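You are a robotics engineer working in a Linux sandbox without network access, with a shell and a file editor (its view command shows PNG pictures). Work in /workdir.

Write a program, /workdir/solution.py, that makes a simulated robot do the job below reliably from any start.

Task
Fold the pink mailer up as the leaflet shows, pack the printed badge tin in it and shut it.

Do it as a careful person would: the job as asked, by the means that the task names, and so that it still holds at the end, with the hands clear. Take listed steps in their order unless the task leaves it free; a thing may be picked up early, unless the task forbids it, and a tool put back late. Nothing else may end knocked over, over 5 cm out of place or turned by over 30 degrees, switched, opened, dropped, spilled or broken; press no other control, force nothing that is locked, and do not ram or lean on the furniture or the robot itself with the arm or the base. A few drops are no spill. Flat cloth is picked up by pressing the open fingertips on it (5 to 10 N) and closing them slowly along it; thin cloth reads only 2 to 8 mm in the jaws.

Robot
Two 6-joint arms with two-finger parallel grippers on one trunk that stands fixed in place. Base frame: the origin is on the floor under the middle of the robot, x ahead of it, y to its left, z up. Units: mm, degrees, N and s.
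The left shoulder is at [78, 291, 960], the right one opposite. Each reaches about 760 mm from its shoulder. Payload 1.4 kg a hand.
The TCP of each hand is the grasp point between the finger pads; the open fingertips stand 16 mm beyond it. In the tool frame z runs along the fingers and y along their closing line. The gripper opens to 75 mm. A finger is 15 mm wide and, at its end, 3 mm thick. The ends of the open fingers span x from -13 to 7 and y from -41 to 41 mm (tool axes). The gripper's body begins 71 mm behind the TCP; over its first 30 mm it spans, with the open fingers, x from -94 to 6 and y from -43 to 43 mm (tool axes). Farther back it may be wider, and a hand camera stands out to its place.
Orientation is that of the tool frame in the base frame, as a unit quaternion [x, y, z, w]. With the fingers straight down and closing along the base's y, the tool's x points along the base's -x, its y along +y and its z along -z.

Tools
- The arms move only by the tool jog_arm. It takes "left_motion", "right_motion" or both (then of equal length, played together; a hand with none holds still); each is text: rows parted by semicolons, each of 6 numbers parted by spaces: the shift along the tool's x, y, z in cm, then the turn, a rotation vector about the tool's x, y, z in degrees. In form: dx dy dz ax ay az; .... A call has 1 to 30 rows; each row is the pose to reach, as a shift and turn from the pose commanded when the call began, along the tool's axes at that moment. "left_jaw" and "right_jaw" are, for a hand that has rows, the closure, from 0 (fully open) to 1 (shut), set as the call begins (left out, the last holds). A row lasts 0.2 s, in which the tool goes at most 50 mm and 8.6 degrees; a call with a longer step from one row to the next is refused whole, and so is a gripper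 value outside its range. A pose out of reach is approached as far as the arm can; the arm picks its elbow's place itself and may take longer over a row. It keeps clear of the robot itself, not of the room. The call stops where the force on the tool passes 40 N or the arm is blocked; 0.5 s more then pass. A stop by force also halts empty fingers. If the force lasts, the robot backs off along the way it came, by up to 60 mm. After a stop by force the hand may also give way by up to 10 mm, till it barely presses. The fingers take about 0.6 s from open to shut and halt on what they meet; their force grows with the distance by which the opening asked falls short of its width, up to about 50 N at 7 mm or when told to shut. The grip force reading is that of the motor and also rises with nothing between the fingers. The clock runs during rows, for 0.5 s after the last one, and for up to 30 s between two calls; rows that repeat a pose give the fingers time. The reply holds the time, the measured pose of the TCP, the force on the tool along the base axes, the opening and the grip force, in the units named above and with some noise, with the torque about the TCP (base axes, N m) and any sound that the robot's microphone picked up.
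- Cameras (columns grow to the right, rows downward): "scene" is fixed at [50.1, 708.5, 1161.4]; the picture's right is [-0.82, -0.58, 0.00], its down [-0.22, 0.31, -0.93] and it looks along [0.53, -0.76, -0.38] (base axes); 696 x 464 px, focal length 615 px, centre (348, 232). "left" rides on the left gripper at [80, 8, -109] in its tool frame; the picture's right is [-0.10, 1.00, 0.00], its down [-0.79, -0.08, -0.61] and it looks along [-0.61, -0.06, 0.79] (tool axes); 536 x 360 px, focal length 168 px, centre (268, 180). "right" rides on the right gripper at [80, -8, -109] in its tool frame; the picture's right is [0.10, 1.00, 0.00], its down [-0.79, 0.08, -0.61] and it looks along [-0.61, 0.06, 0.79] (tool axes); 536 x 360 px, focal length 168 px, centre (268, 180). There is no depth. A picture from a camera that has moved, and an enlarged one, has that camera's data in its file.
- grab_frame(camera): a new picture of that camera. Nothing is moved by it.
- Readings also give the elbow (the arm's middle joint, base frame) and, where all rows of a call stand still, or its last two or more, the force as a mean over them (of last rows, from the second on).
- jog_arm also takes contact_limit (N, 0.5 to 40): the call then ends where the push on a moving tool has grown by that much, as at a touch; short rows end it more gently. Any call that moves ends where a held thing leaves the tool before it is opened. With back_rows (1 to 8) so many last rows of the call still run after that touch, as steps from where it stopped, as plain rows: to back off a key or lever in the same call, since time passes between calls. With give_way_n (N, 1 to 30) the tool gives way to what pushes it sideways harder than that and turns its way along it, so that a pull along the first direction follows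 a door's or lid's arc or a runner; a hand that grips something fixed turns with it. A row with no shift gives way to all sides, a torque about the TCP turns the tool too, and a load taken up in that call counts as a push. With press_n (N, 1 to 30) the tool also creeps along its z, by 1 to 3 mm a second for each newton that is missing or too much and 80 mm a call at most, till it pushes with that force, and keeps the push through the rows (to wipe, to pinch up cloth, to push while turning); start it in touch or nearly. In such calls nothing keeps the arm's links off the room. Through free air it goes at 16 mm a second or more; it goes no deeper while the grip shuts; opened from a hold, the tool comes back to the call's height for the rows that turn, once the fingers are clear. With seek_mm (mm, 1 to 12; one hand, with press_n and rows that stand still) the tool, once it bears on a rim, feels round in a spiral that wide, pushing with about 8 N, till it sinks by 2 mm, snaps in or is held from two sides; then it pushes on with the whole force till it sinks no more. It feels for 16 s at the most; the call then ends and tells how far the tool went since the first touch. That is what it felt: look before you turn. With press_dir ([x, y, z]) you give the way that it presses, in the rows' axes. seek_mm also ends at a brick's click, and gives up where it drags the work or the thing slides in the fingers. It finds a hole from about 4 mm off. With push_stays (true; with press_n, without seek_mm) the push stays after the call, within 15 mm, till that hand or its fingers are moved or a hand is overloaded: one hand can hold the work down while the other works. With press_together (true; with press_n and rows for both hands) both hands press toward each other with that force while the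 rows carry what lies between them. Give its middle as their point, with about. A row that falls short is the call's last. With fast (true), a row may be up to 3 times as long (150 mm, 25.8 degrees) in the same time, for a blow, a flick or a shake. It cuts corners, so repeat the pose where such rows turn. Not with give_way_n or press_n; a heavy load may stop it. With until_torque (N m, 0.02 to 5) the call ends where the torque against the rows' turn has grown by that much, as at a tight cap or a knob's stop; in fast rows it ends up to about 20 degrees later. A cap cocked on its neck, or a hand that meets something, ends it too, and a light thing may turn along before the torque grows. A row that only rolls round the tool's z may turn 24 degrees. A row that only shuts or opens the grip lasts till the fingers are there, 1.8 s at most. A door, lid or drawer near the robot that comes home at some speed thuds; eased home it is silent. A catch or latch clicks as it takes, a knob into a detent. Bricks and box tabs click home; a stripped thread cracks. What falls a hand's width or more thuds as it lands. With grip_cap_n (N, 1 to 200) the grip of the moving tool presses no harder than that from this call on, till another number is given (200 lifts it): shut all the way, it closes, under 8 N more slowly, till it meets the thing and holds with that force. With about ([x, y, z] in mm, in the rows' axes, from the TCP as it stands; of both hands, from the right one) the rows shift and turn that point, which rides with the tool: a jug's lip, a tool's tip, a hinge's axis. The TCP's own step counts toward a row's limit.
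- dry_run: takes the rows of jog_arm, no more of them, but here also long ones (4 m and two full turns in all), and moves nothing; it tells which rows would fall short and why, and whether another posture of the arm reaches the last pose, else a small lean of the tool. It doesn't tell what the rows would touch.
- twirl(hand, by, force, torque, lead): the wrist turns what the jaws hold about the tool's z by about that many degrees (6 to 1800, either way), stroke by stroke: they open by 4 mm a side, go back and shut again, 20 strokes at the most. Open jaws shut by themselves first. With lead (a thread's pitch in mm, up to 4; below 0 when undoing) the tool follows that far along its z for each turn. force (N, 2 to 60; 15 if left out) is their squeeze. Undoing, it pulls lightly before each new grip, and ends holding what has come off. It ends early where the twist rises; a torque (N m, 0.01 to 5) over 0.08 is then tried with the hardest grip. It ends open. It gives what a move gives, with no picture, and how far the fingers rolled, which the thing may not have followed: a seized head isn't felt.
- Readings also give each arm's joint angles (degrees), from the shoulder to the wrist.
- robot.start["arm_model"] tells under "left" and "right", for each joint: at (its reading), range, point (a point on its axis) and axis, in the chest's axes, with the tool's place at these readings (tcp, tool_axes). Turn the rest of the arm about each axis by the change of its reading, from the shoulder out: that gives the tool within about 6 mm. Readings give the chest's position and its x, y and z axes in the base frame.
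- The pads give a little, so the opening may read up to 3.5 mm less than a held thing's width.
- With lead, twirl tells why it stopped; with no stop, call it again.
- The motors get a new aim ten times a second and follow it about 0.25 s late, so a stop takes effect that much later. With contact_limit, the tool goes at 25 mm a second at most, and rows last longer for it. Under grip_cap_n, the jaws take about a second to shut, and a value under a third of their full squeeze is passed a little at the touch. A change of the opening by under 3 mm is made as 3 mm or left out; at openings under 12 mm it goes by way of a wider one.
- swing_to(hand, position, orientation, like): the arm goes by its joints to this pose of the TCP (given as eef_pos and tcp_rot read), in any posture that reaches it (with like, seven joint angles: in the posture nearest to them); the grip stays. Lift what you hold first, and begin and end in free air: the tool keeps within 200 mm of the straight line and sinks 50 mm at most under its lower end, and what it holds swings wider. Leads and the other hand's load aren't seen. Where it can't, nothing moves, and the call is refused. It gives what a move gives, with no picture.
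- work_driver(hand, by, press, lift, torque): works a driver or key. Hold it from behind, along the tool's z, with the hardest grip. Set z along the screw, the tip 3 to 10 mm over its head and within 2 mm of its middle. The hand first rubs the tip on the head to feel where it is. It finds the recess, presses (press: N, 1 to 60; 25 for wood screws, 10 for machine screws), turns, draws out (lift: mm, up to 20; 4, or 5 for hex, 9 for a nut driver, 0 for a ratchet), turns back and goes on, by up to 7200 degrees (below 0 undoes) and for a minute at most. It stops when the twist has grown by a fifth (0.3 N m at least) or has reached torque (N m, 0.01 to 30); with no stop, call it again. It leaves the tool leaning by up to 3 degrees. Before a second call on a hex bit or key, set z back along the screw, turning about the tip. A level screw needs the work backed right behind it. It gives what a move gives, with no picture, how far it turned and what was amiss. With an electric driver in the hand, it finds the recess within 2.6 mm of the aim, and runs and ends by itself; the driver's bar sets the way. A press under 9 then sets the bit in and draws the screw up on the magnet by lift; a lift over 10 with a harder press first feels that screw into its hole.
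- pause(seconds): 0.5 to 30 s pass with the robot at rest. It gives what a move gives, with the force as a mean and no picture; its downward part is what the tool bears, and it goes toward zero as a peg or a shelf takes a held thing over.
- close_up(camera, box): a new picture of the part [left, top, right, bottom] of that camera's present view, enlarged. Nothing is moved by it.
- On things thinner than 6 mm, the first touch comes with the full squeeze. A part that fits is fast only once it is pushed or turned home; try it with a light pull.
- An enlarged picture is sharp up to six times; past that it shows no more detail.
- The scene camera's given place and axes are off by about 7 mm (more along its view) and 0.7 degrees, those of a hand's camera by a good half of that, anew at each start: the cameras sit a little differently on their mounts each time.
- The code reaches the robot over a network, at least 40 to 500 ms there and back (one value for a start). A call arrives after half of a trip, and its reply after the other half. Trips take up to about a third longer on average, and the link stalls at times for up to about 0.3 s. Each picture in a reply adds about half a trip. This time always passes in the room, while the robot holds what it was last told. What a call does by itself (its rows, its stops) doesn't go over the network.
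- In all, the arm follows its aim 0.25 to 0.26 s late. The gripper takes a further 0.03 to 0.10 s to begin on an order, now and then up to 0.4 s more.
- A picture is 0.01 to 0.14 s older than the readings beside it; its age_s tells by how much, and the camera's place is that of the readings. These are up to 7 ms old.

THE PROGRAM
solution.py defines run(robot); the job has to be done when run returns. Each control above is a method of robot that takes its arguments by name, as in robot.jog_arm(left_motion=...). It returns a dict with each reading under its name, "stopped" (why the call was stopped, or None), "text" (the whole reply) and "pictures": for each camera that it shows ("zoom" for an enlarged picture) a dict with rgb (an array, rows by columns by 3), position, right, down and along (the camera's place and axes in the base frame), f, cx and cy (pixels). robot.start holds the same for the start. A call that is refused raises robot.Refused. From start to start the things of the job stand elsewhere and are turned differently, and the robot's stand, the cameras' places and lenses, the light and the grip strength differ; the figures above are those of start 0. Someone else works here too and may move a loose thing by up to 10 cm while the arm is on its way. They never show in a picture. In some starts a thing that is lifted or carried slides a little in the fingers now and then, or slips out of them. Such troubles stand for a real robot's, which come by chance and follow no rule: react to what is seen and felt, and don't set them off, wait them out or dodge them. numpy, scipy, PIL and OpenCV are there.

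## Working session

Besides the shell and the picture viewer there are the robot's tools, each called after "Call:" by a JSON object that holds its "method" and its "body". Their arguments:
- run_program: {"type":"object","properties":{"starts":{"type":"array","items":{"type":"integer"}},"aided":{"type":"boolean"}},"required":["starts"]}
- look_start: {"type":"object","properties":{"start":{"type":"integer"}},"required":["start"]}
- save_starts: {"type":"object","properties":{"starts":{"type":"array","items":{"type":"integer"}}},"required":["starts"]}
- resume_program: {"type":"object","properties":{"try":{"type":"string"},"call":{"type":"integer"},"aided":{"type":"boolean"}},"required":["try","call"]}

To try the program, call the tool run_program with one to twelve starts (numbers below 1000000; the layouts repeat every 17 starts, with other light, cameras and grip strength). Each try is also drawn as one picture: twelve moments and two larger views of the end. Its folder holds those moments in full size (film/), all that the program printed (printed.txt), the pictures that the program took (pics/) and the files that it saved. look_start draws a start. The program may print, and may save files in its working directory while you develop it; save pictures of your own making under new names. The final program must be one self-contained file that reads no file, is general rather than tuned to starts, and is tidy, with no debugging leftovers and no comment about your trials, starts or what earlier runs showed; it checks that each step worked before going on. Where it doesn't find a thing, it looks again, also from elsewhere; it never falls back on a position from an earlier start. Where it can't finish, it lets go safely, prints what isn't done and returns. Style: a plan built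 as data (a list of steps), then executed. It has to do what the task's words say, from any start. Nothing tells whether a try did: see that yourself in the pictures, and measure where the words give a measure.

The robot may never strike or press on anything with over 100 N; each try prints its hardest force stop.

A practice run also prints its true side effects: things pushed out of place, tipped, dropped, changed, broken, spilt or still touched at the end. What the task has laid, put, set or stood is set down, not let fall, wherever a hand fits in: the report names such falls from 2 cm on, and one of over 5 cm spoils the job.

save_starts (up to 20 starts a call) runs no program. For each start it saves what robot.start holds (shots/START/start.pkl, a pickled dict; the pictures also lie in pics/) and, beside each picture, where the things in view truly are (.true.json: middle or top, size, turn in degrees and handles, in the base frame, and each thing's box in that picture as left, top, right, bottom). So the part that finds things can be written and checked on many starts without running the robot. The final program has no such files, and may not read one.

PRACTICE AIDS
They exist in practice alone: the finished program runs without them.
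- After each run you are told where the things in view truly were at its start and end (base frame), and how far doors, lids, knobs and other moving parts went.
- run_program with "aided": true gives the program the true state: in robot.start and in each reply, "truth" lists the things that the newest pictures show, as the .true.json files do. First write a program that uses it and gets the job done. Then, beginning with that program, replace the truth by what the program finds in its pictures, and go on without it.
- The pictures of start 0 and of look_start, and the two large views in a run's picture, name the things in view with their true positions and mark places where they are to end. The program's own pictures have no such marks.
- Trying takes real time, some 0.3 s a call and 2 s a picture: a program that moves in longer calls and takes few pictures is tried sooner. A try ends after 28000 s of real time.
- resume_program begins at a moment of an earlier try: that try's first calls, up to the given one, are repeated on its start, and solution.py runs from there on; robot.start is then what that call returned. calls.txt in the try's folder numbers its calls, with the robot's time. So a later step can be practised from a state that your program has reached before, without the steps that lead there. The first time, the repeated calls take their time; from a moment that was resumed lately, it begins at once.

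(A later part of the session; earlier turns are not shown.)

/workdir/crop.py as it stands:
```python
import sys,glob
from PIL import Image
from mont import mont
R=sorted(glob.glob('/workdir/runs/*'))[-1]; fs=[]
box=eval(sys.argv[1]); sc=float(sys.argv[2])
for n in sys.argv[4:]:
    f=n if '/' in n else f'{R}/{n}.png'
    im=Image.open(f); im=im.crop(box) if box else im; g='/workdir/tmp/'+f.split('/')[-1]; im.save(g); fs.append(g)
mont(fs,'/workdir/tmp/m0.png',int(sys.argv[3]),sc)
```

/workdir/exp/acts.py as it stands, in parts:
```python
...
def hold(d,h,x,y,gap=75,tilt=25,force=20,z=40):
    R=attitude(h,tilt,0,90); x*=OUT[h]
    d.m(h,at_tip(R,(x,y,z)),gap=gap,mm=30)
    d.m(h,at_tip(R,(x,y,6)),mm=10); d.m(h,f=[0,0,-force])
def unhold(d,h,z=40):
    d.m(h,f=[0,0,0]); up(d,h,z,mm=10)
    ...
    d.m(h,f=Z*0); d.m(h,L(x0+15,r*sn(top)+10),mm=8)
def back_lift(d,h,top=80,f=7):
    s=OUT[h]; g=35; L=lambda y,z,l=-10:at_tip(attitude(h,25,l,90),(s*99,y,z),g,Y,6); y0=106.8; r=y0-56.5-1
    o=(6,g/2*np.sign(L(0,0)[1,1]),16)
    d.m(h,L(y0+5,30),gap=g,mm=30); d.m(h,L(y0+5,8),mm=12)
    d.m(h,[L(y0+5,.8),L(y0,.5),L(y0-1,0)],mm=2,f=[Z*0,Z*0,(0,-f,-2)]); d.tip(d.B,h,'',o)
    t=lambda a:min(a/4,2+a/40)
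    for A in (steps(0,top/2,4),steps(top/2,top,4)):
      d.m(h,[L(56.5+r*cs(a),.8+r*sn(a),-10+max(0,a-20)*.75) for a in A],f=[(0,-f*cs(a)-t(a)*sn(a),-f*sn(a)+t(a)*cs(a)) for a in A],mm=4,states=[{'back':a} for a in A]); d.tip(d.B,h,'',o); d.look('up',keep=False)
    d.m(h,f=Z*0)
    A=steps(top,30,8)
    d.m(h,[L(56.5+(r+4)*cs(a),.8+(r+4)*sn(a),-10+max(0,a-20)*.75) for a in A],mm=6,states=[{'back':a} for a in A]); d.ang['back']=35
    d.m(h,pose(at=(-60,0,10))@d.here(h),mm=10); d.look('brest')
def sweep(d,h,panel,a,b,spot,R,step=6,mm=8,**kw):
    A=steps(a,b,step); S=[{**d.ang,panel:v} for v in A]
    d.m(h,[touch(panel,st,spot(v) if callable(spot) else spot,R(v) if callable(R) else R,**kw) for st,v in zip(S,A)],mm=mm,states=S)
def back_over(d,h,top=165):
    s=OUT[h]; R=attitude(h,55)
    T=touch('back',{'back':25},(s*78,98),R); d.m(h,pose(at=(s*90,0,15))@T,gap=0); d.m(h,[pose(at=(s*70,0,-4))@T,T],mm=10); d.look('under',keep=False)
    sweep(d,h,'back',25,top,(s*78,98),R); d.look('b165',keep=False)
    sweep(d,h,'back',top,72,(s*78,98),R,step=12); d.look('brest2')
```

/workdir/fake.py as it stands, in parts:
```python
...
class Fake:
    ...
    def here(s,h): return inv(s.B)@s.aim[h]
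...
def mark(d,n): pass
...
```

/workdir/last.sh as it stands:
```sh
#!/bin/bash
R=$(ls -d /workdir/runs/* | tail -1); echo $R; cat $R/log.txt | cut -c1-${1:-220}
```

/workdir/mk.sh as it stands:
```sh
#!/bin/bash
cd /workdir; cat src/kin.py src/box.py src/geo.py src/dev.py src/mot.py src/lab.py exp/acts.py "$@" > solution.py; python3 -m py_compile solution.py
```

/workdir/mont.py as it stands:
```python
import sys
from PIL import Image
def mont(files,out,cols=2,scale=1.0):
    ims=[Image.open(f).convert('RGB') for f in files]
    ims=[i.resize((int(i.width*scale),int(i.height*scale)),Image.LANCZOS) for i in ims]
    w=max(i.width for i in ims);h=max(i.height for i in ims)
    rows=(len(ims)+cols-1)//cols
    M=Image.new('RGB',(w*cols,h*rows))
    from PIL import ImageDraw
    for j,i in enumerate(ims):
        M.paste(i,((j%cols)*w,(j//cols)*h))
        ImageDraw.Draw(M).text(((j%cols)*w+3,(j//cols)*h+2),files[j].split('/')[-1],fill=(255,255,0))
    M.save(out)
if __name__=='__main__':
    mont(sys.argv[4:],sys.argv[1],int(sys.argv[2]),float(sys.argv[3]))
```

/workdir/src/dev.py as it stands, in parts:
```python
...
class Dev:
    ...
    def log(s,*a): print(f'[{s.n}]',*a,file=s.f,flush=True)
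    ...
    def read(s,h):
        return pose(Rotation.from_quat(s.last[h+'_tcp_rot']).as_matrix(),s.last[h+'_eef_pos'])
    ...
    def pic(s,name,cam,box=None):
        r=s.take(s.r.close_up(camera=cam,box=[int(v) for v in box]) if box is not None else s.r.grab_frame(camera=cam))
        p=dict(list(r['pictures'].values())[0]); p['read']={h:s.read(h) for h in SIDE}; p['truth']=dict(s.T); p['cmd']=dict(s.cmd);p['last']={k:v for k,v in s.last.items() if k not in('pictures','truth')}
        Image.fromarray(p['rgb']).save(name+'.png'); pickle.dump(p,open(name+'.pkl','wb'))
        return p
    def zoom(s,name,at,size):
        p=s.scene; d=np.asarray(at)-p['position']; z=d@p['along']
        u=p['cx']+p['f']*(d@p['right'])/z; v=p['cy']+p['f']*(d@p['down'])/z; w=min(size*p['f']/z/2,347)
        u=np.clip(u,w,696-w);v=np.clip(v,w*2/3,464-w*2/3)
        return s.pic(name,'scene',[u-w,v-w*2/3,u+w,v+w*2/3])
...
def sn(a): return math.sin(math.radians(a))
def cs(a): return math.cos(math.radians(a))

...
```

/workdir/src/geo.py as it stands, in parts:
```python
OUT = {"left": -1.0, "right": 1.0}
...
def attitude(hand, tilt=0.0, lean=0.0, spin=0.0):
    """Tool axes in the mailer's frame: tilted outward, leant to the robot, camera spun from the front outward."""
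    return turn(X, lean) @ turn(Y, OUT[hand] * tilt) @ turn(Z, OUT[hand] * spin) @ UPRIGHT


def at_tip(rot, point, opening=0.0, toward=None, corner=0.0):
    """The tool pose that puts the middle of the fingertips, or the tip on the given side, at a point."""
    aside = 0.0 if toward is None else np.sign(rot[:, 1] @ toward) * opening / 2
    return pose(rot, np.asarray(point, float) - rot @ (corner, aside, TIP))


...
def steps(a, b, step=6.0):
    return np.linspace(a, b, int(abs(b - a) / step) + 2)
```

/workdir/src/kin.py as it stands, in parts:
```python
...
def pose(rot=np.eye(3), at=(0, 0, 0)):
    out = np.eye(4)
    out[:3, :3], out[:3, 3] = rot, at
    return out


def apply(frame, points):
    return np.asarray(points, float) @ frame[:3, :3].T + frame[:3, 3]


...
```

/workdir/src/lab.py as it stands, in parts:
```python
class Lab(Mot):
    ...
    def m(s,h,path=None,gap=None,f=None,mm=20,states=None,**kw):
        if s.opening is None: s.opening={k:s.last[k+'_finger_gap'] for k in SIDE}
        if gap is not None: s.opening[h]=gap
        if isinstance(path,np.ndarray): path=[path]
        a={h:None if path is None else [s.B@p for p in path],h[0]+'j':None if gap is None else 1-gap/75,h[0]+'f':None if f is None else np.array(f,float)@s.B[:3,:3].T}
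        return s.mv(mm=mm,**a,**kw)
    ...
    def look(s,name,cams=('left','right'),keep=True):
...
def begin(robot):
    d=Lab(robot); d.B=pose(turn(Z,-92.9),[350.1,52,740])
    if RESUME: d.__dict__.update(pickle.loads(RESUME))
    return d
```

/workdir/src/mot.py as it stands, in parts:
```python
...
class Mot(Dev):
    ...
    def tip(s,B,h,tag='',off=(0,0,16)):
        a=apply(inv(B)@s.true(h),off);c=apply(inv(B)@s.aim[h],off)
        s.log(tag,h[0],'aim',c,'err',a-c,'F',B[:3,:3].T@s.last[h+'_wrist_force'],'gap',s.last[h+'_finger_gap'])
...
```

```bash
cd /workdir && cat > exp/e9.py <<'EOF'
def run(robot):
    d=begin(robot); h='left'
    d.m('left',at_tip(attitude('left',0,0,60),(-150,90,70)),mm=40)
    hold(d,'right',20,-10,tilt=35,force=28)
    s=OUT[h]; y0=106.6; g=35
    for x in (99,112):
        L=lambda y,z:at_tip(attitude(h,25,-10,90),(s*x,y,z),g,Y,6)
        o=(6,g/2*np.sign(L(0,0)[1,1]),16)
        def rec(n):
            d.tip(d.B,h,n,o); d.pic(f'{x}{n}','left',[240,132,330,192]); d.zoom(f'z{x}{n}',apply(d.B,(s*x,y0,0)),100); d.log(d.T['left back ear']['now'],d.T['back wall']['now'])
        d.m(h,L(y0+5,25),gap=g,mm=30)
        d.m(h,[L(y0+5,6),L(y0+5,3),L(y0+5,0)],mm=7);rec('a')
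        for f in (3,6):
            d.m(h,[L(y0,0)],mm=3,f=[(0,-f,-1)]);rec(f'b{f}')
        for u in (0,1,2,3,4):
            d.m(h,[L(y0,u*.5)],mm=3,f=[(0,-4,u)]);rec(f'c{u}')
        d.m(h,f=Z*0); d.m(h,L(y0+10,40)); d.look('x',['left'])
        if d.ang['back']>1 or d.ang['left back ear']>1:
            d.m(h,[L(85,40),pose(at=(-15,0,0))@L(85,3)],mm=12,f=[Z*0,-4*Z]); d.m(h,L(90,40),f=Z*0)
EOF
./mk.sh exp/e9.py
```

```text
(no output)
```

Call:
{"method": "run_program", "body": {"starts": [10], "aided": true}}

```text
start 10: the program ran to its end; ended at 72 s after 60 calls; force stops 0; side effects: shop mailer is still touched; picture: runs/022_start10/film.png
truly, at the start (base frame, mm): pink mailer middle [350.0, 52.0, 741.0], turned -93.0 degrees; printed badge tin middle [387.0, -255.0, 752.0], turned 137.0 degrees; pink mailer inside top [354.0, 52.0, 743.0], turned -93.0 degrees; pink mailer front wall middle [267.0, 56.0, 741.0], turned to 0.0 degrees (shut 90.0, open 0.0); pink mailer right inner wall middle [341.0, -127.0, 741.0], turned to 0.0 degrees (shut 90.0, open 0.0); pink mailer left outer wall middle [356.0, 172.0, 741.0], turned to -0.0 degrees (shut 90.0, open 0.0); pink mailer left front ear middle [274.0, 171.0, 741.0], turned to -0.0 degrees (shut 90.0, open 0.0); pink mailer right wall top middle [343.0, -98.0, 741.0], turned to 0.0 degrees (shut 90.0, open 0.0); pink mailer back wall middle [433.0, 48.0, 741.0], turned to -0.0 degrees (shut 90.0, open 0.0); pink mailer left wall top middle [357.0, 202.0, 741.0], turned to 0.0 degrees (shut 90.0, open 0.0); pink mailer right outer wall middle [344.0, -68.0, 741.0], turned to -0.0 degrees (shut 90.0, open 0.0); pink mailer left back ear middle [437.0, 163.0, 741.0],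 turned to 0.0 degrees (shut 90.0, open 0.0); pink mailer right front ear middle [263.0, -58.0, 741.0], turned to -0.0 degrees (shut 90.0, open 0.0); pink mailer left inner wall middle [359.0, 231.0, 741.0], turned to 0.0 degrees (shut 90.0, open 0.0); pink mailer right back ear middle [426.0, -66.0, 741.0], turned to 0.0 degrees (shut 90.0, open 0.0); pink mailer lid middle [514.0, 44.0, 741.0], turned to -0.0 degrees (shut 90.0, open 0.0)
truly, at the end (base frame, mm): pink mailer middle [350.0, 52.0, 741.0], turned -93.0 degrees; printed badge tin middle [387.0, -255.0, 752.0], turned 137.0 degrees; pink mailer inside top [354.0, 52.0, 743.0], turned -93.0 degrees; pink mailer left back ear middle [437.0, 163.0, 742.0], turned to 0.3 degrees (shut 90.0, open 0.0); pink mailer front wall middle [267.0, 56.0, 742.0], turned to 0.0 degrees (shut 90.0, open 0.0); pink mailer left lid wing middle [520.0, 146.0, 742.0], turned to 0.0 degrees (shut 90.0, open 0.0); pink mailer right outer wall middle [344.0, -67.0, 741.0], turned to 0.0 degrees (shut 90.0, open 0.0); pink mailer back wall middle [433.0, 49.0, 742.0], turned to 0.0 degrees (shut 90.0, open 0.0); pink mailer right front ear middle [263.0, -58.0, 742.0], turned to 0.0 degrees (shut 90.0, open 0.0); pink mailer left outer wall middle [355.0, 172.0, 741.0], turned to 0.0 degrees (shut 90.0, open 0.0); pink mailer left wall top middle [357.0, 202.0, 742.0], turned to -0.0 degrees (shut 90.0, open 0.0); pink mailer right back ear middle [426.0, -66.0, 742.0], turned to 0.0 degrees (shut 90.0, open 0.0); pink mailer left inner wall middle [358.0, 231.0, 742.0], turned to -0.0 degrees (shut 90.0, open 0.0); pink mailer lid middle [514.0, 45.0, 742.0], turned to -0.0 degrees (shut 90.0, open 0.0); pink mailer right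 inner wall middle [341.0, -127.0, 742.0], turned to -0.0 degrees (shut 90.0, open 0.0); pink mailer left front ear middle [274.0, 171.0, 742.0], turned to -0.0 degrees (shut 90.0, open 0.0)
truly, parts that move: pink mailer front wall turns from 90 (shut) to 0 (open) degrees: 0 at the start, 0 to 0 on the way, 0 at the end; pink mailer right inner wall turns from 90 (shut) to 0 (open) degrees: 0 at the start, 0 to 0 on the way, -0 at the end; pink mailer left outer wall turns from 90 (shut) to 0 (open) degrees: -0 at the start, -0 to -0 on the way, 0 at the end; pink mailer left front ear turns from 90 (shut) to 0 (open) degrees: -0 at the start, -0 to -0 on the way, -0 at the end; pink mailer right wall top turns from 90 (shut) to 0 (open) degrees: 0 at the start, 0 to 0 on the way, -0 at the end; pink mailer back wall turns from 90 (shut) to 0 (open) degrees: -0 at the start, -0 to 3.3 on the way, 0 at the end; pink mailer left wall top turns from 90 (shut) to 0 (open) degrees: 0 at the start, 0 to 0 on the way, -0 at the end; pink mailer right outer wall turns from 90 (shut) to 0 (open) degrees: -0 at the start, -0 to -0 on the way, 0 at the end
```

```bash
cd /workdir && ./last.sh | sed 's/aim.*err//' | paste - - ; python3 crop.py "(150,80,390,280)" 1.2 5 99a 99b3 99b6 99c0 99c1 112a 112b3 112b6 112c0 112c1 z99a z99b6 z99c1 z112b6 z112c1
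```

```text
/workdir/runs/022_start10	[6] a l  [-1.  -0.8 -1.2] F [ 0.4 -0.5  2.5] gap 35.0
[8] 0.0 -0.0	[9] b3 l  [-1.4 -0.2 -0.5] F [-0.5  9.7 -0.5] gap 35.2
[11] 0.0 -0.0	[12] b6 l  [-1.3 -1.7 -0.9] F [-1.2  5.3 -0.1] gap 35.4
[14] 0.0 -0.0	[15] c0 l  [-1.5 -0.6 -0.5] F [-1.   4.7 -1.4] gap 35.4
[17] 0.1 0.0	[18] c1 l  [-1.5 -0.7 -0.8] F [-2.4  1.4 -1. ] gap 35.4
[20] 0.1 0.2	[21] c2 l  [-1.2 -0.8  0.1] F [-1.1  7.4 -4.1] gap 35.4
[23] 0.7 1.2	[24] c3 l  [-1.4 -0.6  2.1] F [-0.4  7.7 -4.4] gap 35.4
[26] 4.0 3.3	[27] c4 l  [-0.5 -3.7  4.4] F [ 0.4  5.8 -2.1] gap 35.0
[29] 0.6 0.1	[32] x BOX [350.   52.4] -92.8 z 741.0 tilt 0 lbe=1
[34] a l  [-0.5  0.  -0.5] F [0.6 0.6 2.1] gap 35.0	[36] 0.6 0.0
[37] b3 l  [-1.2 -0.8 -0.6] F [-0.7  8.3  0.7] gap 35.2	[39] 0.5 0.0
[40] b6 l  [-1.3 -2.4 -0.7] F [-0.4  9.4 -1.3] gap 35.4	[42] 0.5 0.0
[43] c0 l  [-1.2 -1.9 -1. ] F [-0.8  1.6 -0.7] gap 35.4	[45] 0.5 0.0
[46] c1 l  [-1.3 -1.8 -0.9] F [-1.3  5.3 -1.8] gap 35.4	[48] 0.8 0.0
[49] c2 l  [-1.  -1.7  0.1] F [-0.7  5.  -3.3] gap 35.4	[51] 3.6 0.3
[52] c3 l  [-0.8 -1.7  2. ] F [-0.3  4.9 -2.8] gap 35.4	[54] 7.0 1.5
[55] c4 l  [-0.7 -1.9  3.8] F [-0.6  5.3 -3.6] gap 35.4	[57] 9.7 2.5
[60] x BOX [349.7  52.4] -92.7 z 741.0 tilt 0 	
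```

View /workdir/tmp/m0.png

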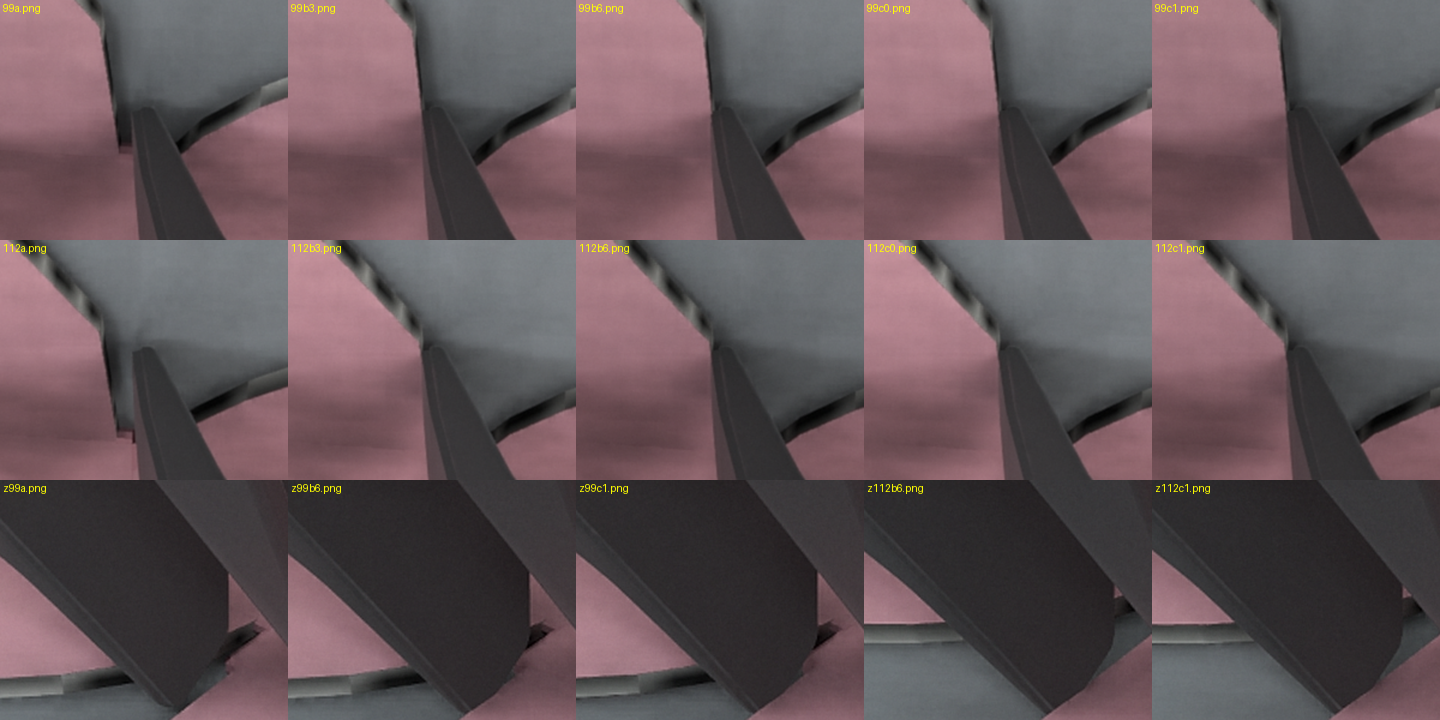

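```bash
cd /workdir
cat >> exp/acts.py <<'EOF'
def pry_back(d,h,press=26,cap=9,top=50,stops=(0,8,16,30,50)):
    s=OUT[h]; yp=50.5; yc=56.5; r=50.3; g0=yc+r-yp
    L=lambda l,z,g:at_tip(attitude(h,25,l,90),(s*100,yp,z),g,-Y,6)
    d.m(h,L(-2,30,g0+5),gap=g0+5,mm=30); d.m(h,[L(-2,9,g0+5),L(-2,5,g0+5)],mm=12)
    o=(6,-g0/2*np.sign(L(0,0,1)[1,1]),16)
    d.m(h,L(-2,3,g0+5),f=[0,0,-12]); d.tip(d.B,h,'down',o)
    d.m(h,[L(-2,3,g0+2),L(-2,3,g0)]+[L(-2,3,g0)]*3,gap=g0-12,f=[0,0,-press],grip_cap_n=cap); d.tip(d.B,h,f'shut {d.last.get(h+"_finger_force")}',o)
    d.opening[h]=g0
    for a,b in zip(stops,stops[1:]):
        A=steps(a,b,4); d.m(h,[L(v-2,3,g0) for v in A],states=[{'back':v*1.12} for v in A]); d.tip(d.B,h,f'{b}',o); d.look(f'p{b}',['left'],keep=False)
EOF
python3 fake.py "
d=Fake(place(350,52,-93));pry_back(d,'left')"
cat > exp/e9.py <<'EOF'
def run(robot):
    d=begin(robot); h='left'
    d.m('right',at_tip(attitude('right',0,0,60),(250,0,100)),mm=40)
    hold(d,'left',60,0,gap=70,force=20)
    for cap in (4,6,8,10,12):
        d.m(h,gap=30,grip_cap_n=cap); d.tip(d.B,h,f'cap {cap} {d.last["left_finger_force"]}')
    unhold(d,h); d.m(h,gap=60,grip_cap_n=200); d.look('x',['left'])
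    pry_back(d,h)
EOF
./mk.sh exp/e9.py
```

```text
pry_back 39 l 30  | 
pry_back 39 l 4  | 
pry_back 41 l 1  | 
pry_back 42 l 5  | 
pry_back 45 l 4  | 
-- p8
pry_back 45 l 4  | 
-- p16
pry_back 45 l 5  | 
-- p30
pry_back 45 l 7  | left outer:fing=4@6-6
-- p50
```

Call:
{"method": "run_program", "body": {"starts": [10], "aided": true}}

```text
start 10: the program crashed; ended at 52 s after 24 calls; force stops 1, the hardest at 40 N; side effects: shop mailer left side is still touched; picture: runs/023_start10/film.png
truly, at the start (base frame, mm): pink mailer middle [350.0, 52.0, 741.0], turned -93.0 degrees; printed badge tin middle [387.0, -255.0, 752.0], turned 137.0 degrees; pink mailer inside top [354.0, 52.0, 743.0], turned -93.0 degrees; pink mailer front wall middle [267.0, 56.0, 741.0], turned to 0.0 degrees (shut 90.0, open 0.0); pink mailer right inner wall middle [341.0, -127.0, 741.0], turned to 0.0 degrees (shut 90.0, open 0.0); pink mailer left outer wall middle [356.0, 172.0, 741.0], turned to -0.0 degrees (shut 90.0, open 0.0); pink mailer left front ear middle [274.0, 171.0, 741.0], turned to -0.0 degrees (shut 90.0, open 0.0); pink mailer right wall top middle [343.0, -98.0, 741.0], turned to 0.0 degrees (shut 90.0, open 0.0); pink mailer back wall middle [433.0, 48.0, 741.0], turned to -0.0 degrees (shut 90.0, open 0.0); pink mailer left wall top middle [357.0, 202.0, 741.0], turned to 0.0 degrees (shut 90.0, open 0.0); pink mailer right outer wall middle [344.0, -68.0, 741.0], turned to -0.0 degrees (shut 90.0, open 0.0); pink mailer left back ear middle [437.0, 163.0, 741.0], turned to 0.0 degrees (shut 90.0, open 0.0); pink mailer right front ear middle [263.0, -58.0, 741.0], turned to -0.0 degrees (shut 90.0, open 0.0); pink mailer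 left inner wall middle [359.0, 231.0, 741.0], turned to 0.0 degrees (shut 90.0, open 0.0); pink mailer right back ear middle [426.0, -66.0, 741.0], turned to 0.0 degrees (shut 90.0, open 0.0); pink mailer lid middle [514.0, 44.0, 741.0], turned to -0.0 degrees (shut 90.0, open 0.0)
truly, at the end (base frame, mm): pink mailer middle [350.0, 52.0, 741.0], turned -93.0 degrees; printed badge tin middle [387.0, -255.0, 752.0], turned 137.0 degrees; pink mailer left back ear middle [438.0, 163.0, 744.0], turned to 2.2 degrees (shut 90.0, open 0.0); pink mailer left outer wall middle [356.0, 172.0, 743.0], turned to 2.5 degrees (shut 90.0, open 0.0); pink mailer left wall top middle [358.0, 202.0, 744.0], turned to 0.0 degrees (shut 90.0, open 0.0); pink mailer left inner wall middle [359.0, 231.0, 745.0], turned to 0.0 degrees (shut 90.0, open 0.0); pink mailer back wall middle [434.0, 48.0, 743.0], turned to 3.1 degrees (shut 90.0, open 0.0); pink mailer left lid wing middle [521.0, 145.0, 746.0], turned to -0.0 degrees (shut 90.0, open 0.0); pink mailer right inner wall middle [342.0, -127.0, 742.0], turned to 0.0 degrees (shut 90.0, open 0.0); pink mailer left front ear middle [274.0, 171.0, 742.0], turned to 0.1 degrees (shut 90.0, open 0.0); pink mailer right wall top middle [343.0, -97.0, 742.0], turned to 0.0 degrees (shut 90.0, open 0.0); pink mailer lid middle [515.0, 44.0, 746.0], turned to -1.0 degrees (shut 90.0, open 0.0); pink mailer right outer wall middle [345.0, -68.0, 742.0], turned to 0.3 degrees (shut 90.0, open 0.0); pink mailer front wall middle [268.0, 56.0, 742.0], turned to 0.0 degrees (shut 90.0, open 0.0); pink mailer right front ear middle [263.0, -58.0, 742.0], turned to 0.3 degrees (shut 90.0, open 0.0); pink mailer right back ear middle [426.0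, -66.0, 743.0], turned to 0.0 degrees (shut 90.0, open 0.0)
truly, parts that move: pink mailer front wall turns from 90 (shut) to 0 (open) degrees: 0 at the start, 0 to 0 on the way, 0 at the end; pink mailer right inner wall turns from 90 (shut) to 0 (open) degrees: 0 at the start, 0 to 0 on the way, 0 at the end; pink mailer left outer wall turns from 90 (shut) to 0 (open) degrees: -0 at the start, -0 to 2.5 on the way, 2.5 at the end; pink mailer left front ear turns from 90 (shut) to 0 (open) degrees: -0 at the start, -0 to 0.1 on the way, 0.1 at the end; pink mailer right wall top turns from 90 (shut) to 0 (open) degrees: 0 at the start, 0 to 0 on the way, 0 at the end; pink mailer back wall turns from 90 (shut) to 0 (open) degrees: -0 at the start, -0 to 14.8 on the way, 3.1 at the end; pink mailer left wall top turns from 90 (shut) to 0 (open) degrees: 0 at the start, 0 to 0 on the way, 0 at the end; pink mailer right outer wall turns from 90 (shut) to 0 (open) degrees: -0 at the start, -0 to 0.3 on the way, 0.3 at the end
Traceback (most recent call last):
  File "solution.py", line 425, in run
    pry_back(d,h)
    ~~~~~~~~^^^^^
  File "solution.py", line 417, in pry_back
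    A=steps(a,b,4); d.m(h,[L(v-2,3,g0) for v in A],states=[{'back':v*1.12} for v in A]); d.tip(d.B,h,f'{b}',o); d.look(f'p{b}',['left'],keep=False)
                    ~~~^^^^^^^^^^^^^^^^^^^^^^^^^^^^^^^^^^^^^^^^^^^^^^^^^^^^^^^^^^^^^^^^
  File "solution.py", line 339, in m
    return s.mv(mm=mm,**a,**kw)
           ~~~~^^^^^^^^^^^^^^^^
  File "solution.py", line 304, in mv
    if r['stopped'] or 'out of reach' in r['text']: raise SystemError('stopped')
                                                    ^^^^^^^^^^^^^^^^^^^^^^^^^^^^
SystemError: stopped
```

```bash
cd /workdir && ./last.sh
```

```text
/workdir/runs/023_start10
[5] cap 4 5.1 l aim [-60.  -0.   6.] err [-3.1 -3.5 -3.9] F [ 1.2 -0.  21.8] gap 67.9
[6] cap 6 4.7 l aim [-60.  -0.   6.] err [-3.1 -3.5 -3.9] F [ 1.4  0.3 21.1] gap 67.9
[7] cap 8 4.9 l aim [-60.  -0.   6.] err [-2.9 -2.8 -3.3] F [ 0.1 -1.5 20.5] gap 56.4
[8] cap 10 4.9 l aim [-60.  -0.   6.] err [-1.8 -2.5 -3. ] F [ 1.1 -1.1 19. ] gap 39.1
[9] cap 12 4.4 l aim [-60.  -0.   6.] err [-1.8 -2.6 -3.3] F [ 0.3  0.  20.6] gap 30.8
[13] x BOX [349.7  52. ] -92.8 z 741.0 tilt 0 
[16] down l aim [-100.    53.     2.9] err [-3.  -3.3 -3. ] F [ 1.   2.2 13.9] gap 60.0
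[17] shut 6.6 l aim [-100.    50.5    3. ] err [-4.  -4.  -4.9] F [ 1.3  3.5 22.6] gap 58.4
[18] 8 l aim [-100.    50.5    3. ] err [-5.1 -5.6 -4.9] F [-0.2  3.6 21. ] gap 56.4
[19] p8 BOX [350.  52.] -92.7 z 742.0 tilt 0 back=8 lbe=6
[20] 16 l aim [-100.    50.5    3. ] err [-5.3 -6.8 -5. ] F [ 0.5  7.4 21.9] gap 55.9
[21] p16 BOX [350.1  52. ] -92.7 z 742.0 tilt 0 back=15 lbe=12
[22] 30 l aim [-100.    50.5    3. ] err [ -5.9 -13.3  -9. ] F [ 1.   4.3 19.9] gap 45.3
[23] p30 BOX [350.  52.] -92.7 z 742.0 tilt 0 back=3 lid=-1 lbe=2
[24] STOPPED stopped in row 7 (left hand): the force on the tool passed its limit at 40 N (the readings are from after the stop); the commanded pose is now the measured one
```

```bash
cd /workdir && python3 - <<'EOF'
s=open('exp/acts.py').read()
a=s.index('def back_lift');b=s.index('def sweep')
s=s[:a]+'''def back_lift(d,h,top=70,f=11,stops=(0,12,24,45,70)):
    s=OUT[h]; g=35; L=lambda y,z,l=-10:at_tip(attitude(h,30,l,90),(s*98,y,z),g,Y,6); y0=106.8; r=y0-56.5-1
    o=(6,g/2*np.sign(L(0,0)[1,1]),16)
    d.m(h,L(y0+4,30),gap=g,mm=30); d.m(h,L(y0+4,8),mm=12)
    d.m(h,[L(y0+4,.5),L(y0,0),L(y0-1,0)],mm=2,f=[Z*0,Z*0,(0,-f,-2)]); d.tip(d.B,h,'',o)
    t=lambda a:min(a/3,3); ln=lambda a:-10+max(0,a-30)*.75
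    for a0,a1 in zip(stops,stops[1:]):
      A=steps(a0,a1,4)
      d.m(h,[L(56.5+r*cs(a),.8+r*sn(a),ln(a)) for a in A],f=[(0,-f*cs(a)-t(a)*sn(a),-f*sn(a)+t(a)*cs(a)) for a in A],mm=4,states=[{'back':a} for a in A]); d.tip(d.B,h,'',o); d.look(f'up{a1}',['left'],keep=False)
    d.m(h,f=Z*0)
    A=steps(top,30,8)
    d.m(h,[L(56.5+(r+4)*cs(a),.8+(r+4)*sn(a),ln(a)) for a in A],mm=6,states=[{'back':a} for a in A]); d.ang['back']=35
    d.m(h,pose(at=(-60,0,10))@d.here(h),mm=10); d.look('brest')
'''+s[b:]
s=s[:s.index('def pry_back')]
open('exp/acts.py','w').write(s)
EOF
python3 fake.py "
d=Fake(place(350,52,-93))
hold(d,'right',-25,-14,gap=70,tilt=42,force=26);back_lift(d,'left')"
cat > exp/e8.py <<'EOF'
def run(robot):
    d=begin(robot)
    d.m('left',at_tip(attitude('left',20,0,60),(-150,90,70)),mm=40)
    hold(d,'right',-25,-14,gap=70,tilt=42,force=26);d.tip(d.B,'right');back_lift(d,'left');mark(d,'lifted')
    if d.ang['back']>20: unhold(d,'right');hold(d,'right',185,0,tilt=35,force=20);back_over(d,'left');mark(d,'back')
EOF
./mk.sh exp/e8.py
```

```text
hold 5 r 52  | 
hold 6 r 5  | 
hold 6 r 1  | 
back_lift 19 l 31  | 
back_lift 19 l 3  | 
back_lift 20 l 3  | 
back_lift 24 l 5  | 
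-- up12
back_lift 24 l 5  | 
-- up24
back_lift 24 l 7 arms=28fing/fing | 
-- up45
back_lift 24 l 8 arms=15fing/fing | left wing:fing=4@3-7
-- up70
back_lift 25 l 1 arms=18fing/rail | 
back_lift 27 l 7 arms=17fing/fing | left wing:fing=3@0-6
back_lift 28 l 8  | left wing:fing=2@0-1
-- brest
```

Call:
{"method": "run_program", "body": {"starts": [10], "aided": true}}

```text
start 10: the program ran to its end; ended at 42 s after 21 calls; force stops 0; side effects: shop mailer is still touched; picture: runs/024_start10/film.png
truly, at the start (base frame, mm): pink mailer middle [350.0, 52.0, 741.0], turned -93.0 degrees; printed badge tin middle [387.0, -255.0, 752.0], turned 137.0 degrees; pink mailer inside top [354.0, 52.0, 743.0], turned -93.0 degrees; pink mailer front wall middle [267.0, 56.0, 741.0], turned to 0.0 degrees (shut 90.0, open 0.0); pink mailer right inner wall middle [341.0, -127.0, 741.0], turned to 0.0 degrees (shut 90.0, open 0.0); pink mailer left outer wall middle [356.0, 172.0, 741.0], turned to -0.0 degrees (shut 90.0, open 0.0); pink mailer left front ear middle [274.0, 171.0, 741.0], turned to -0.0 degrees (shut 90.0, open 0.0); pink mailer right wall top middle [343.0, -98.0, 741.0], turned to 0.0 degrees (shut 90.0, open 0.0); pink mailer back wall middle [433.0, 48.0, 741.0], turned to -0.0 degrees (shut 90.0, open 0.0); pink mailer left wall top middle [357.0, 202.0, 741.0], turned to 0.0 degrees (shut 90.0, open 0.0); pink mailer right outer wall middle [344.0, -68.0, 741.0], turned to -0.0 degrees (shut 90.0, open 0.0); pink mailer left back ear middle [437.0, 163.0, 741.0], turned to 0.0 degrees (shut 90.0, open 0.0); pink mailer right front ear middle [263.0, -58.0, 741.0], turned to -0.0 degrees (shut 90.0, open 0.0); pink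 mailer left inner wall middle [359.0, 231.0, 741.0], turned to 0.0 degrees (shut 90.0, open 0.0); pink mailer right back ear middle [426.0, -66.0, 741.0], turned to 0.0 degrees (shut 90.0, open 0.0); pink mailer lid middle [514.0, 44.0, 741.0], turned to -0.0 degrees (shut 90.0, open 0.0)
truly, at the end (base frame, mm): pink mailer middle [346.0, 51.0, 741.0], turned -90.0 degrees; printed badge tin middle [387.0, -255.0, 752.0], turned 137.0 degrees; pink mailer inside top [350.0, 51.0, 743.0], turned -90.0 degrees; pink mailer front wall middle [263.0, 52.0, 742.0], turned to 0.0 degrees (shut 90.0, open 0.0); pink mailer left back ear middle [428.0, 165.0, 742.0], turned to 1.2 degrees (shut 90.0, open 0.0); pink mailer back wall middle [429.0, 51.0, 742.0], turned to 0.1 degrees (shut 90.0, open 0.0); pink mailer left lid wing middle [512.0, 151.0, 742.0], turned to 0.0 degrees (shut 90.0, open 0.0); pink mailer left outer wall middle [347.0, 171.0, 741.0], turned to 0.0 degrees (shut 90.0, open 0.0); pink mailer left wall top middle [347.0, 201.0, 742.0], turned to 0.0 degrees (shut 90.0, open 0.0); pink mailer left inner wall middle [347.0, 231.0, 742.0], turned to -0.0 degrees (shut 90.0, open 0.0); pink mailer left front ear middle [265.0, 167.0, 742.0], turned to 0.1 degrees (shut 90.0, open 0.0); pink mailer right outer wall middle [345.0, -69.0, 742.0], turned to 0.1 degrees (shut 90.0, open 0.0); pink mailer right front ear middle [263.0, -63.0, 742.0], turned to 0.0 degrees (shut 90.0, open 0.0); pink mailer right back ear middle [427.0, -64.0, 742.0], turned to 0.1 degrees (shut 90.0, open 0.0); pink mailer lid middle [510.0, 50.0, 742.0], turned to 0.3 degrees (shut 90.0, open 0.0); pink mailer right inner wall middle [344.0, -128.0, 742.0], turned to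 0.0 degrees (shut 90.0, open 0.0)
truly, parts that move: pink mailer front wall turns from 90 (shut) to 0 (open) degrees: 0 at the start, 0 to 0 on the way, 0 at the end; pink mailer right inner wall turns from 90 (shut) to 0 (open) degrees: 0 at the start, 0 to 0 on the way, 0 at the end; pink mailer left outer wall turns from 90 (shut) to 0 (open) degrees: -0 at the start, -0 to 0.1 on the way, 0 at the end; pink mailer left front ear turns from 90 (shut) to 0 (open) degrees: -0 at the start, -0 to 0.1 on the way, 0.1 at the end; pink mailer right wall top turns from 90 (shut) to 0 (open) degrees: 0 at the start, 0 to 0 on the way, 0 at the end; pink mailer back wall turns from 90 (shut) to 0 (open) degrees: -0 at the start, -0 to 0.1 on the way, 0.1 at the end; pink mailer left wall top turns from 90 (shut) to 0 (open) degrees: 0 at the start, 0 to 0 on the way, 0 at the end; pink mailer right outer wall turns from 90 (shut) to 0 (open) degrees: -0 at the start, -0 to 0.1 on the way, 0.1 at the end
```

```bash
cd /workdir && ./last.sh
```

```text
/workdir/runs/024_start10
[4]  r aim [-25. -14.   6.] err [  6.3  -9.7 -10. ] F [-0.2  1.  25.6] gap 69.7
[7]  l aim [-98.  105.8  -0. ] err [-0.8 -7.7 -1.1] F [-0.4  8.   3.3] gap 35.9
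[8]  l aim [-98.  104.7  11.1] err [ -4.5 -85.1   3.4] F [ 0.3 -0.4  0.5] gap 35.0
[9] up12 BOX [345.7  51.3] -90.4 z 741.0 tilt 0 lbe=1
[10]  l aim [-98.  101.5  20.9] err [ -7.2 -99.   -3.9] F [ 0.3  2.6 -1.4] gap 35.0
[11] up24 BOX [345.7  51.3] -90.4 z 741.0 tilt 0 lbe=1
[12]  l aim [-98.   91.4  35.7] err [ -15.6 -103.4  -26.8] F [-0.4  4.  -1.7] gap 35.0
[13] up45 BOX [345.7  51.3] -90.4 z 741.0 tilt 0 lbe=1
[14]  l aim [-98.   73.4  47.1] err [-18.9 -93.2 -45.3] F [-0.7  3.3  4.5] gap 35.0
[15] up70 BOX [345.7  51.3] -90.4 z 741.0 tilt 0 lbe=1
[20] brest BOX [345.8  51.4] -90.5 z 741.0 tilt 0 lbe=1
[21] MARK lifted
```

```bash
cd /workdir && ls -la . src exp
```

```text
.:
total 116
drwxr-xr-x 10 agent agent  4096 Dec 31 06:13 .
drwxr-xr-x 22 root  root   4096 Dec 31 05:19 ..
drwxr-xr-x  2 agent agent  4096 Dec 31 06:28 __pycache__
-rw-r--r--  1 agent agent  2683 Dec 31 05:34 calib1.py
-rw-r--r--  1 agent agent  1369 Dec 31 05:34 calib2.py
-rw-r--r--  1 agent agent   812 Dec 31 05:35 calib3.py
-rw-r--r--  1 agent agent   384 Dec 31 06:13 crop.py
drwxr-xr-x  2 agent agent  4096 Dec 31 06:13 exp
-rw-r--r--  1 agent agent  2957 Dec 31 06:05 fake.py
-rw-r--r--  1 agent agent  1691 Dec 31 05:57 fitbody.py
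-rw-r--r--  1 agent agent  1094 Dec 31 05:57 fitbody2.py
-rwxr-xr-x  1 agent agent    94 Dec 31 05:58 last.sh
-rwxr-xr-x  1 agent agent   161 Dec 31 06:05 mk.sh
-rw-r--r--  1 agent agent   665 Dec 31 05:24 mont.py
drwxr-xr-x  2 agent agent  4096 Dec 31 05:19 pics
-rwxr-xr-x  1 agent agent   210 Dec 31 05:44 res.sh
drwxr-xr-x 26 agent agent  4096 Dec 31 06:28 runs
drwxr-xr-x 19 agent agent  4096 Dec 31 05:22 shots
-rw-r--r--  1 agent agent 21898 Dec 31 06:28 solution.py
drwxr-xr-x  2 agent agent  4096 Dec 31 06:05 src
drwxr-xr-x  3 agent agent  4096 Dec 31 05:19 start0
drwxr-xr-x  2 agent agent  4096 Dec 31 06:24 tmp
-rw-r--r--  1 agent agent   713 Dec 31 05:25 util.py

exp:
total 48
drwxr-xr-x  2 agent agent 4096 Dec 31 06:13 .
drwxr-xr-x 10 agent agent 4096 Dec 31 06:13 ..
-rw-r--r--  1 agent agent 2235 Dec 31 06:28 acts.py
-rw-r--r--  1 agent agent  730 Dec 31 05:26 e1.py
-rw-r--r--  1 agent agent  748 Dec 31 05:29 e2.py
-rw-r--r--  1 agent agent 1268 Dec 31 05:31 e3.py
-rw-r--r--  1 agent agent 1016 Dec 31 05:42 e4.py
-rw-r--r--  1 agent agent 1408 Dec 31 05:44 e5.py
-rw-r--r--  1 agent agent 1821 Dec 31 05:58 e6.py
-rw-r--r--  1 agent agent 1286 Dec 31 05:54 e7.py
-rw-r--r--  1 agent agent  328 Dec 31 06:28 e8.py
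-rw-r--r--  1 agent agent  363 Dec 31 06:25 e9.py

src:
total 44
drwxr-xr-x  2 agent agent 4096 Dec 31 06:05 .
drwxr-xr-x 10 agent agent 4096 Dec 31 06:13 ..
-rw-r--r--  1 agent agent 2887 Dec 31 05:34 box.py
-rw-r--r--  1 agent agent 4429 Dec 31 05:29 dev.py
-rw-r--r--  1 agent agent 2176 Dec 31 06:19 geo.py
-rw-r--r--  1 agent agent 3101 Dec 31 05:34 kin.py
-rw-r--r--  1 agent agent 2426 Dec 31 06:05 lab.py
-rw-r--r--  1 agent agent 4316 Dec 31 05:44 mot.py
-rw-r--r--  1 agent agent 1280 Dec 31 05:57 shape.py
```

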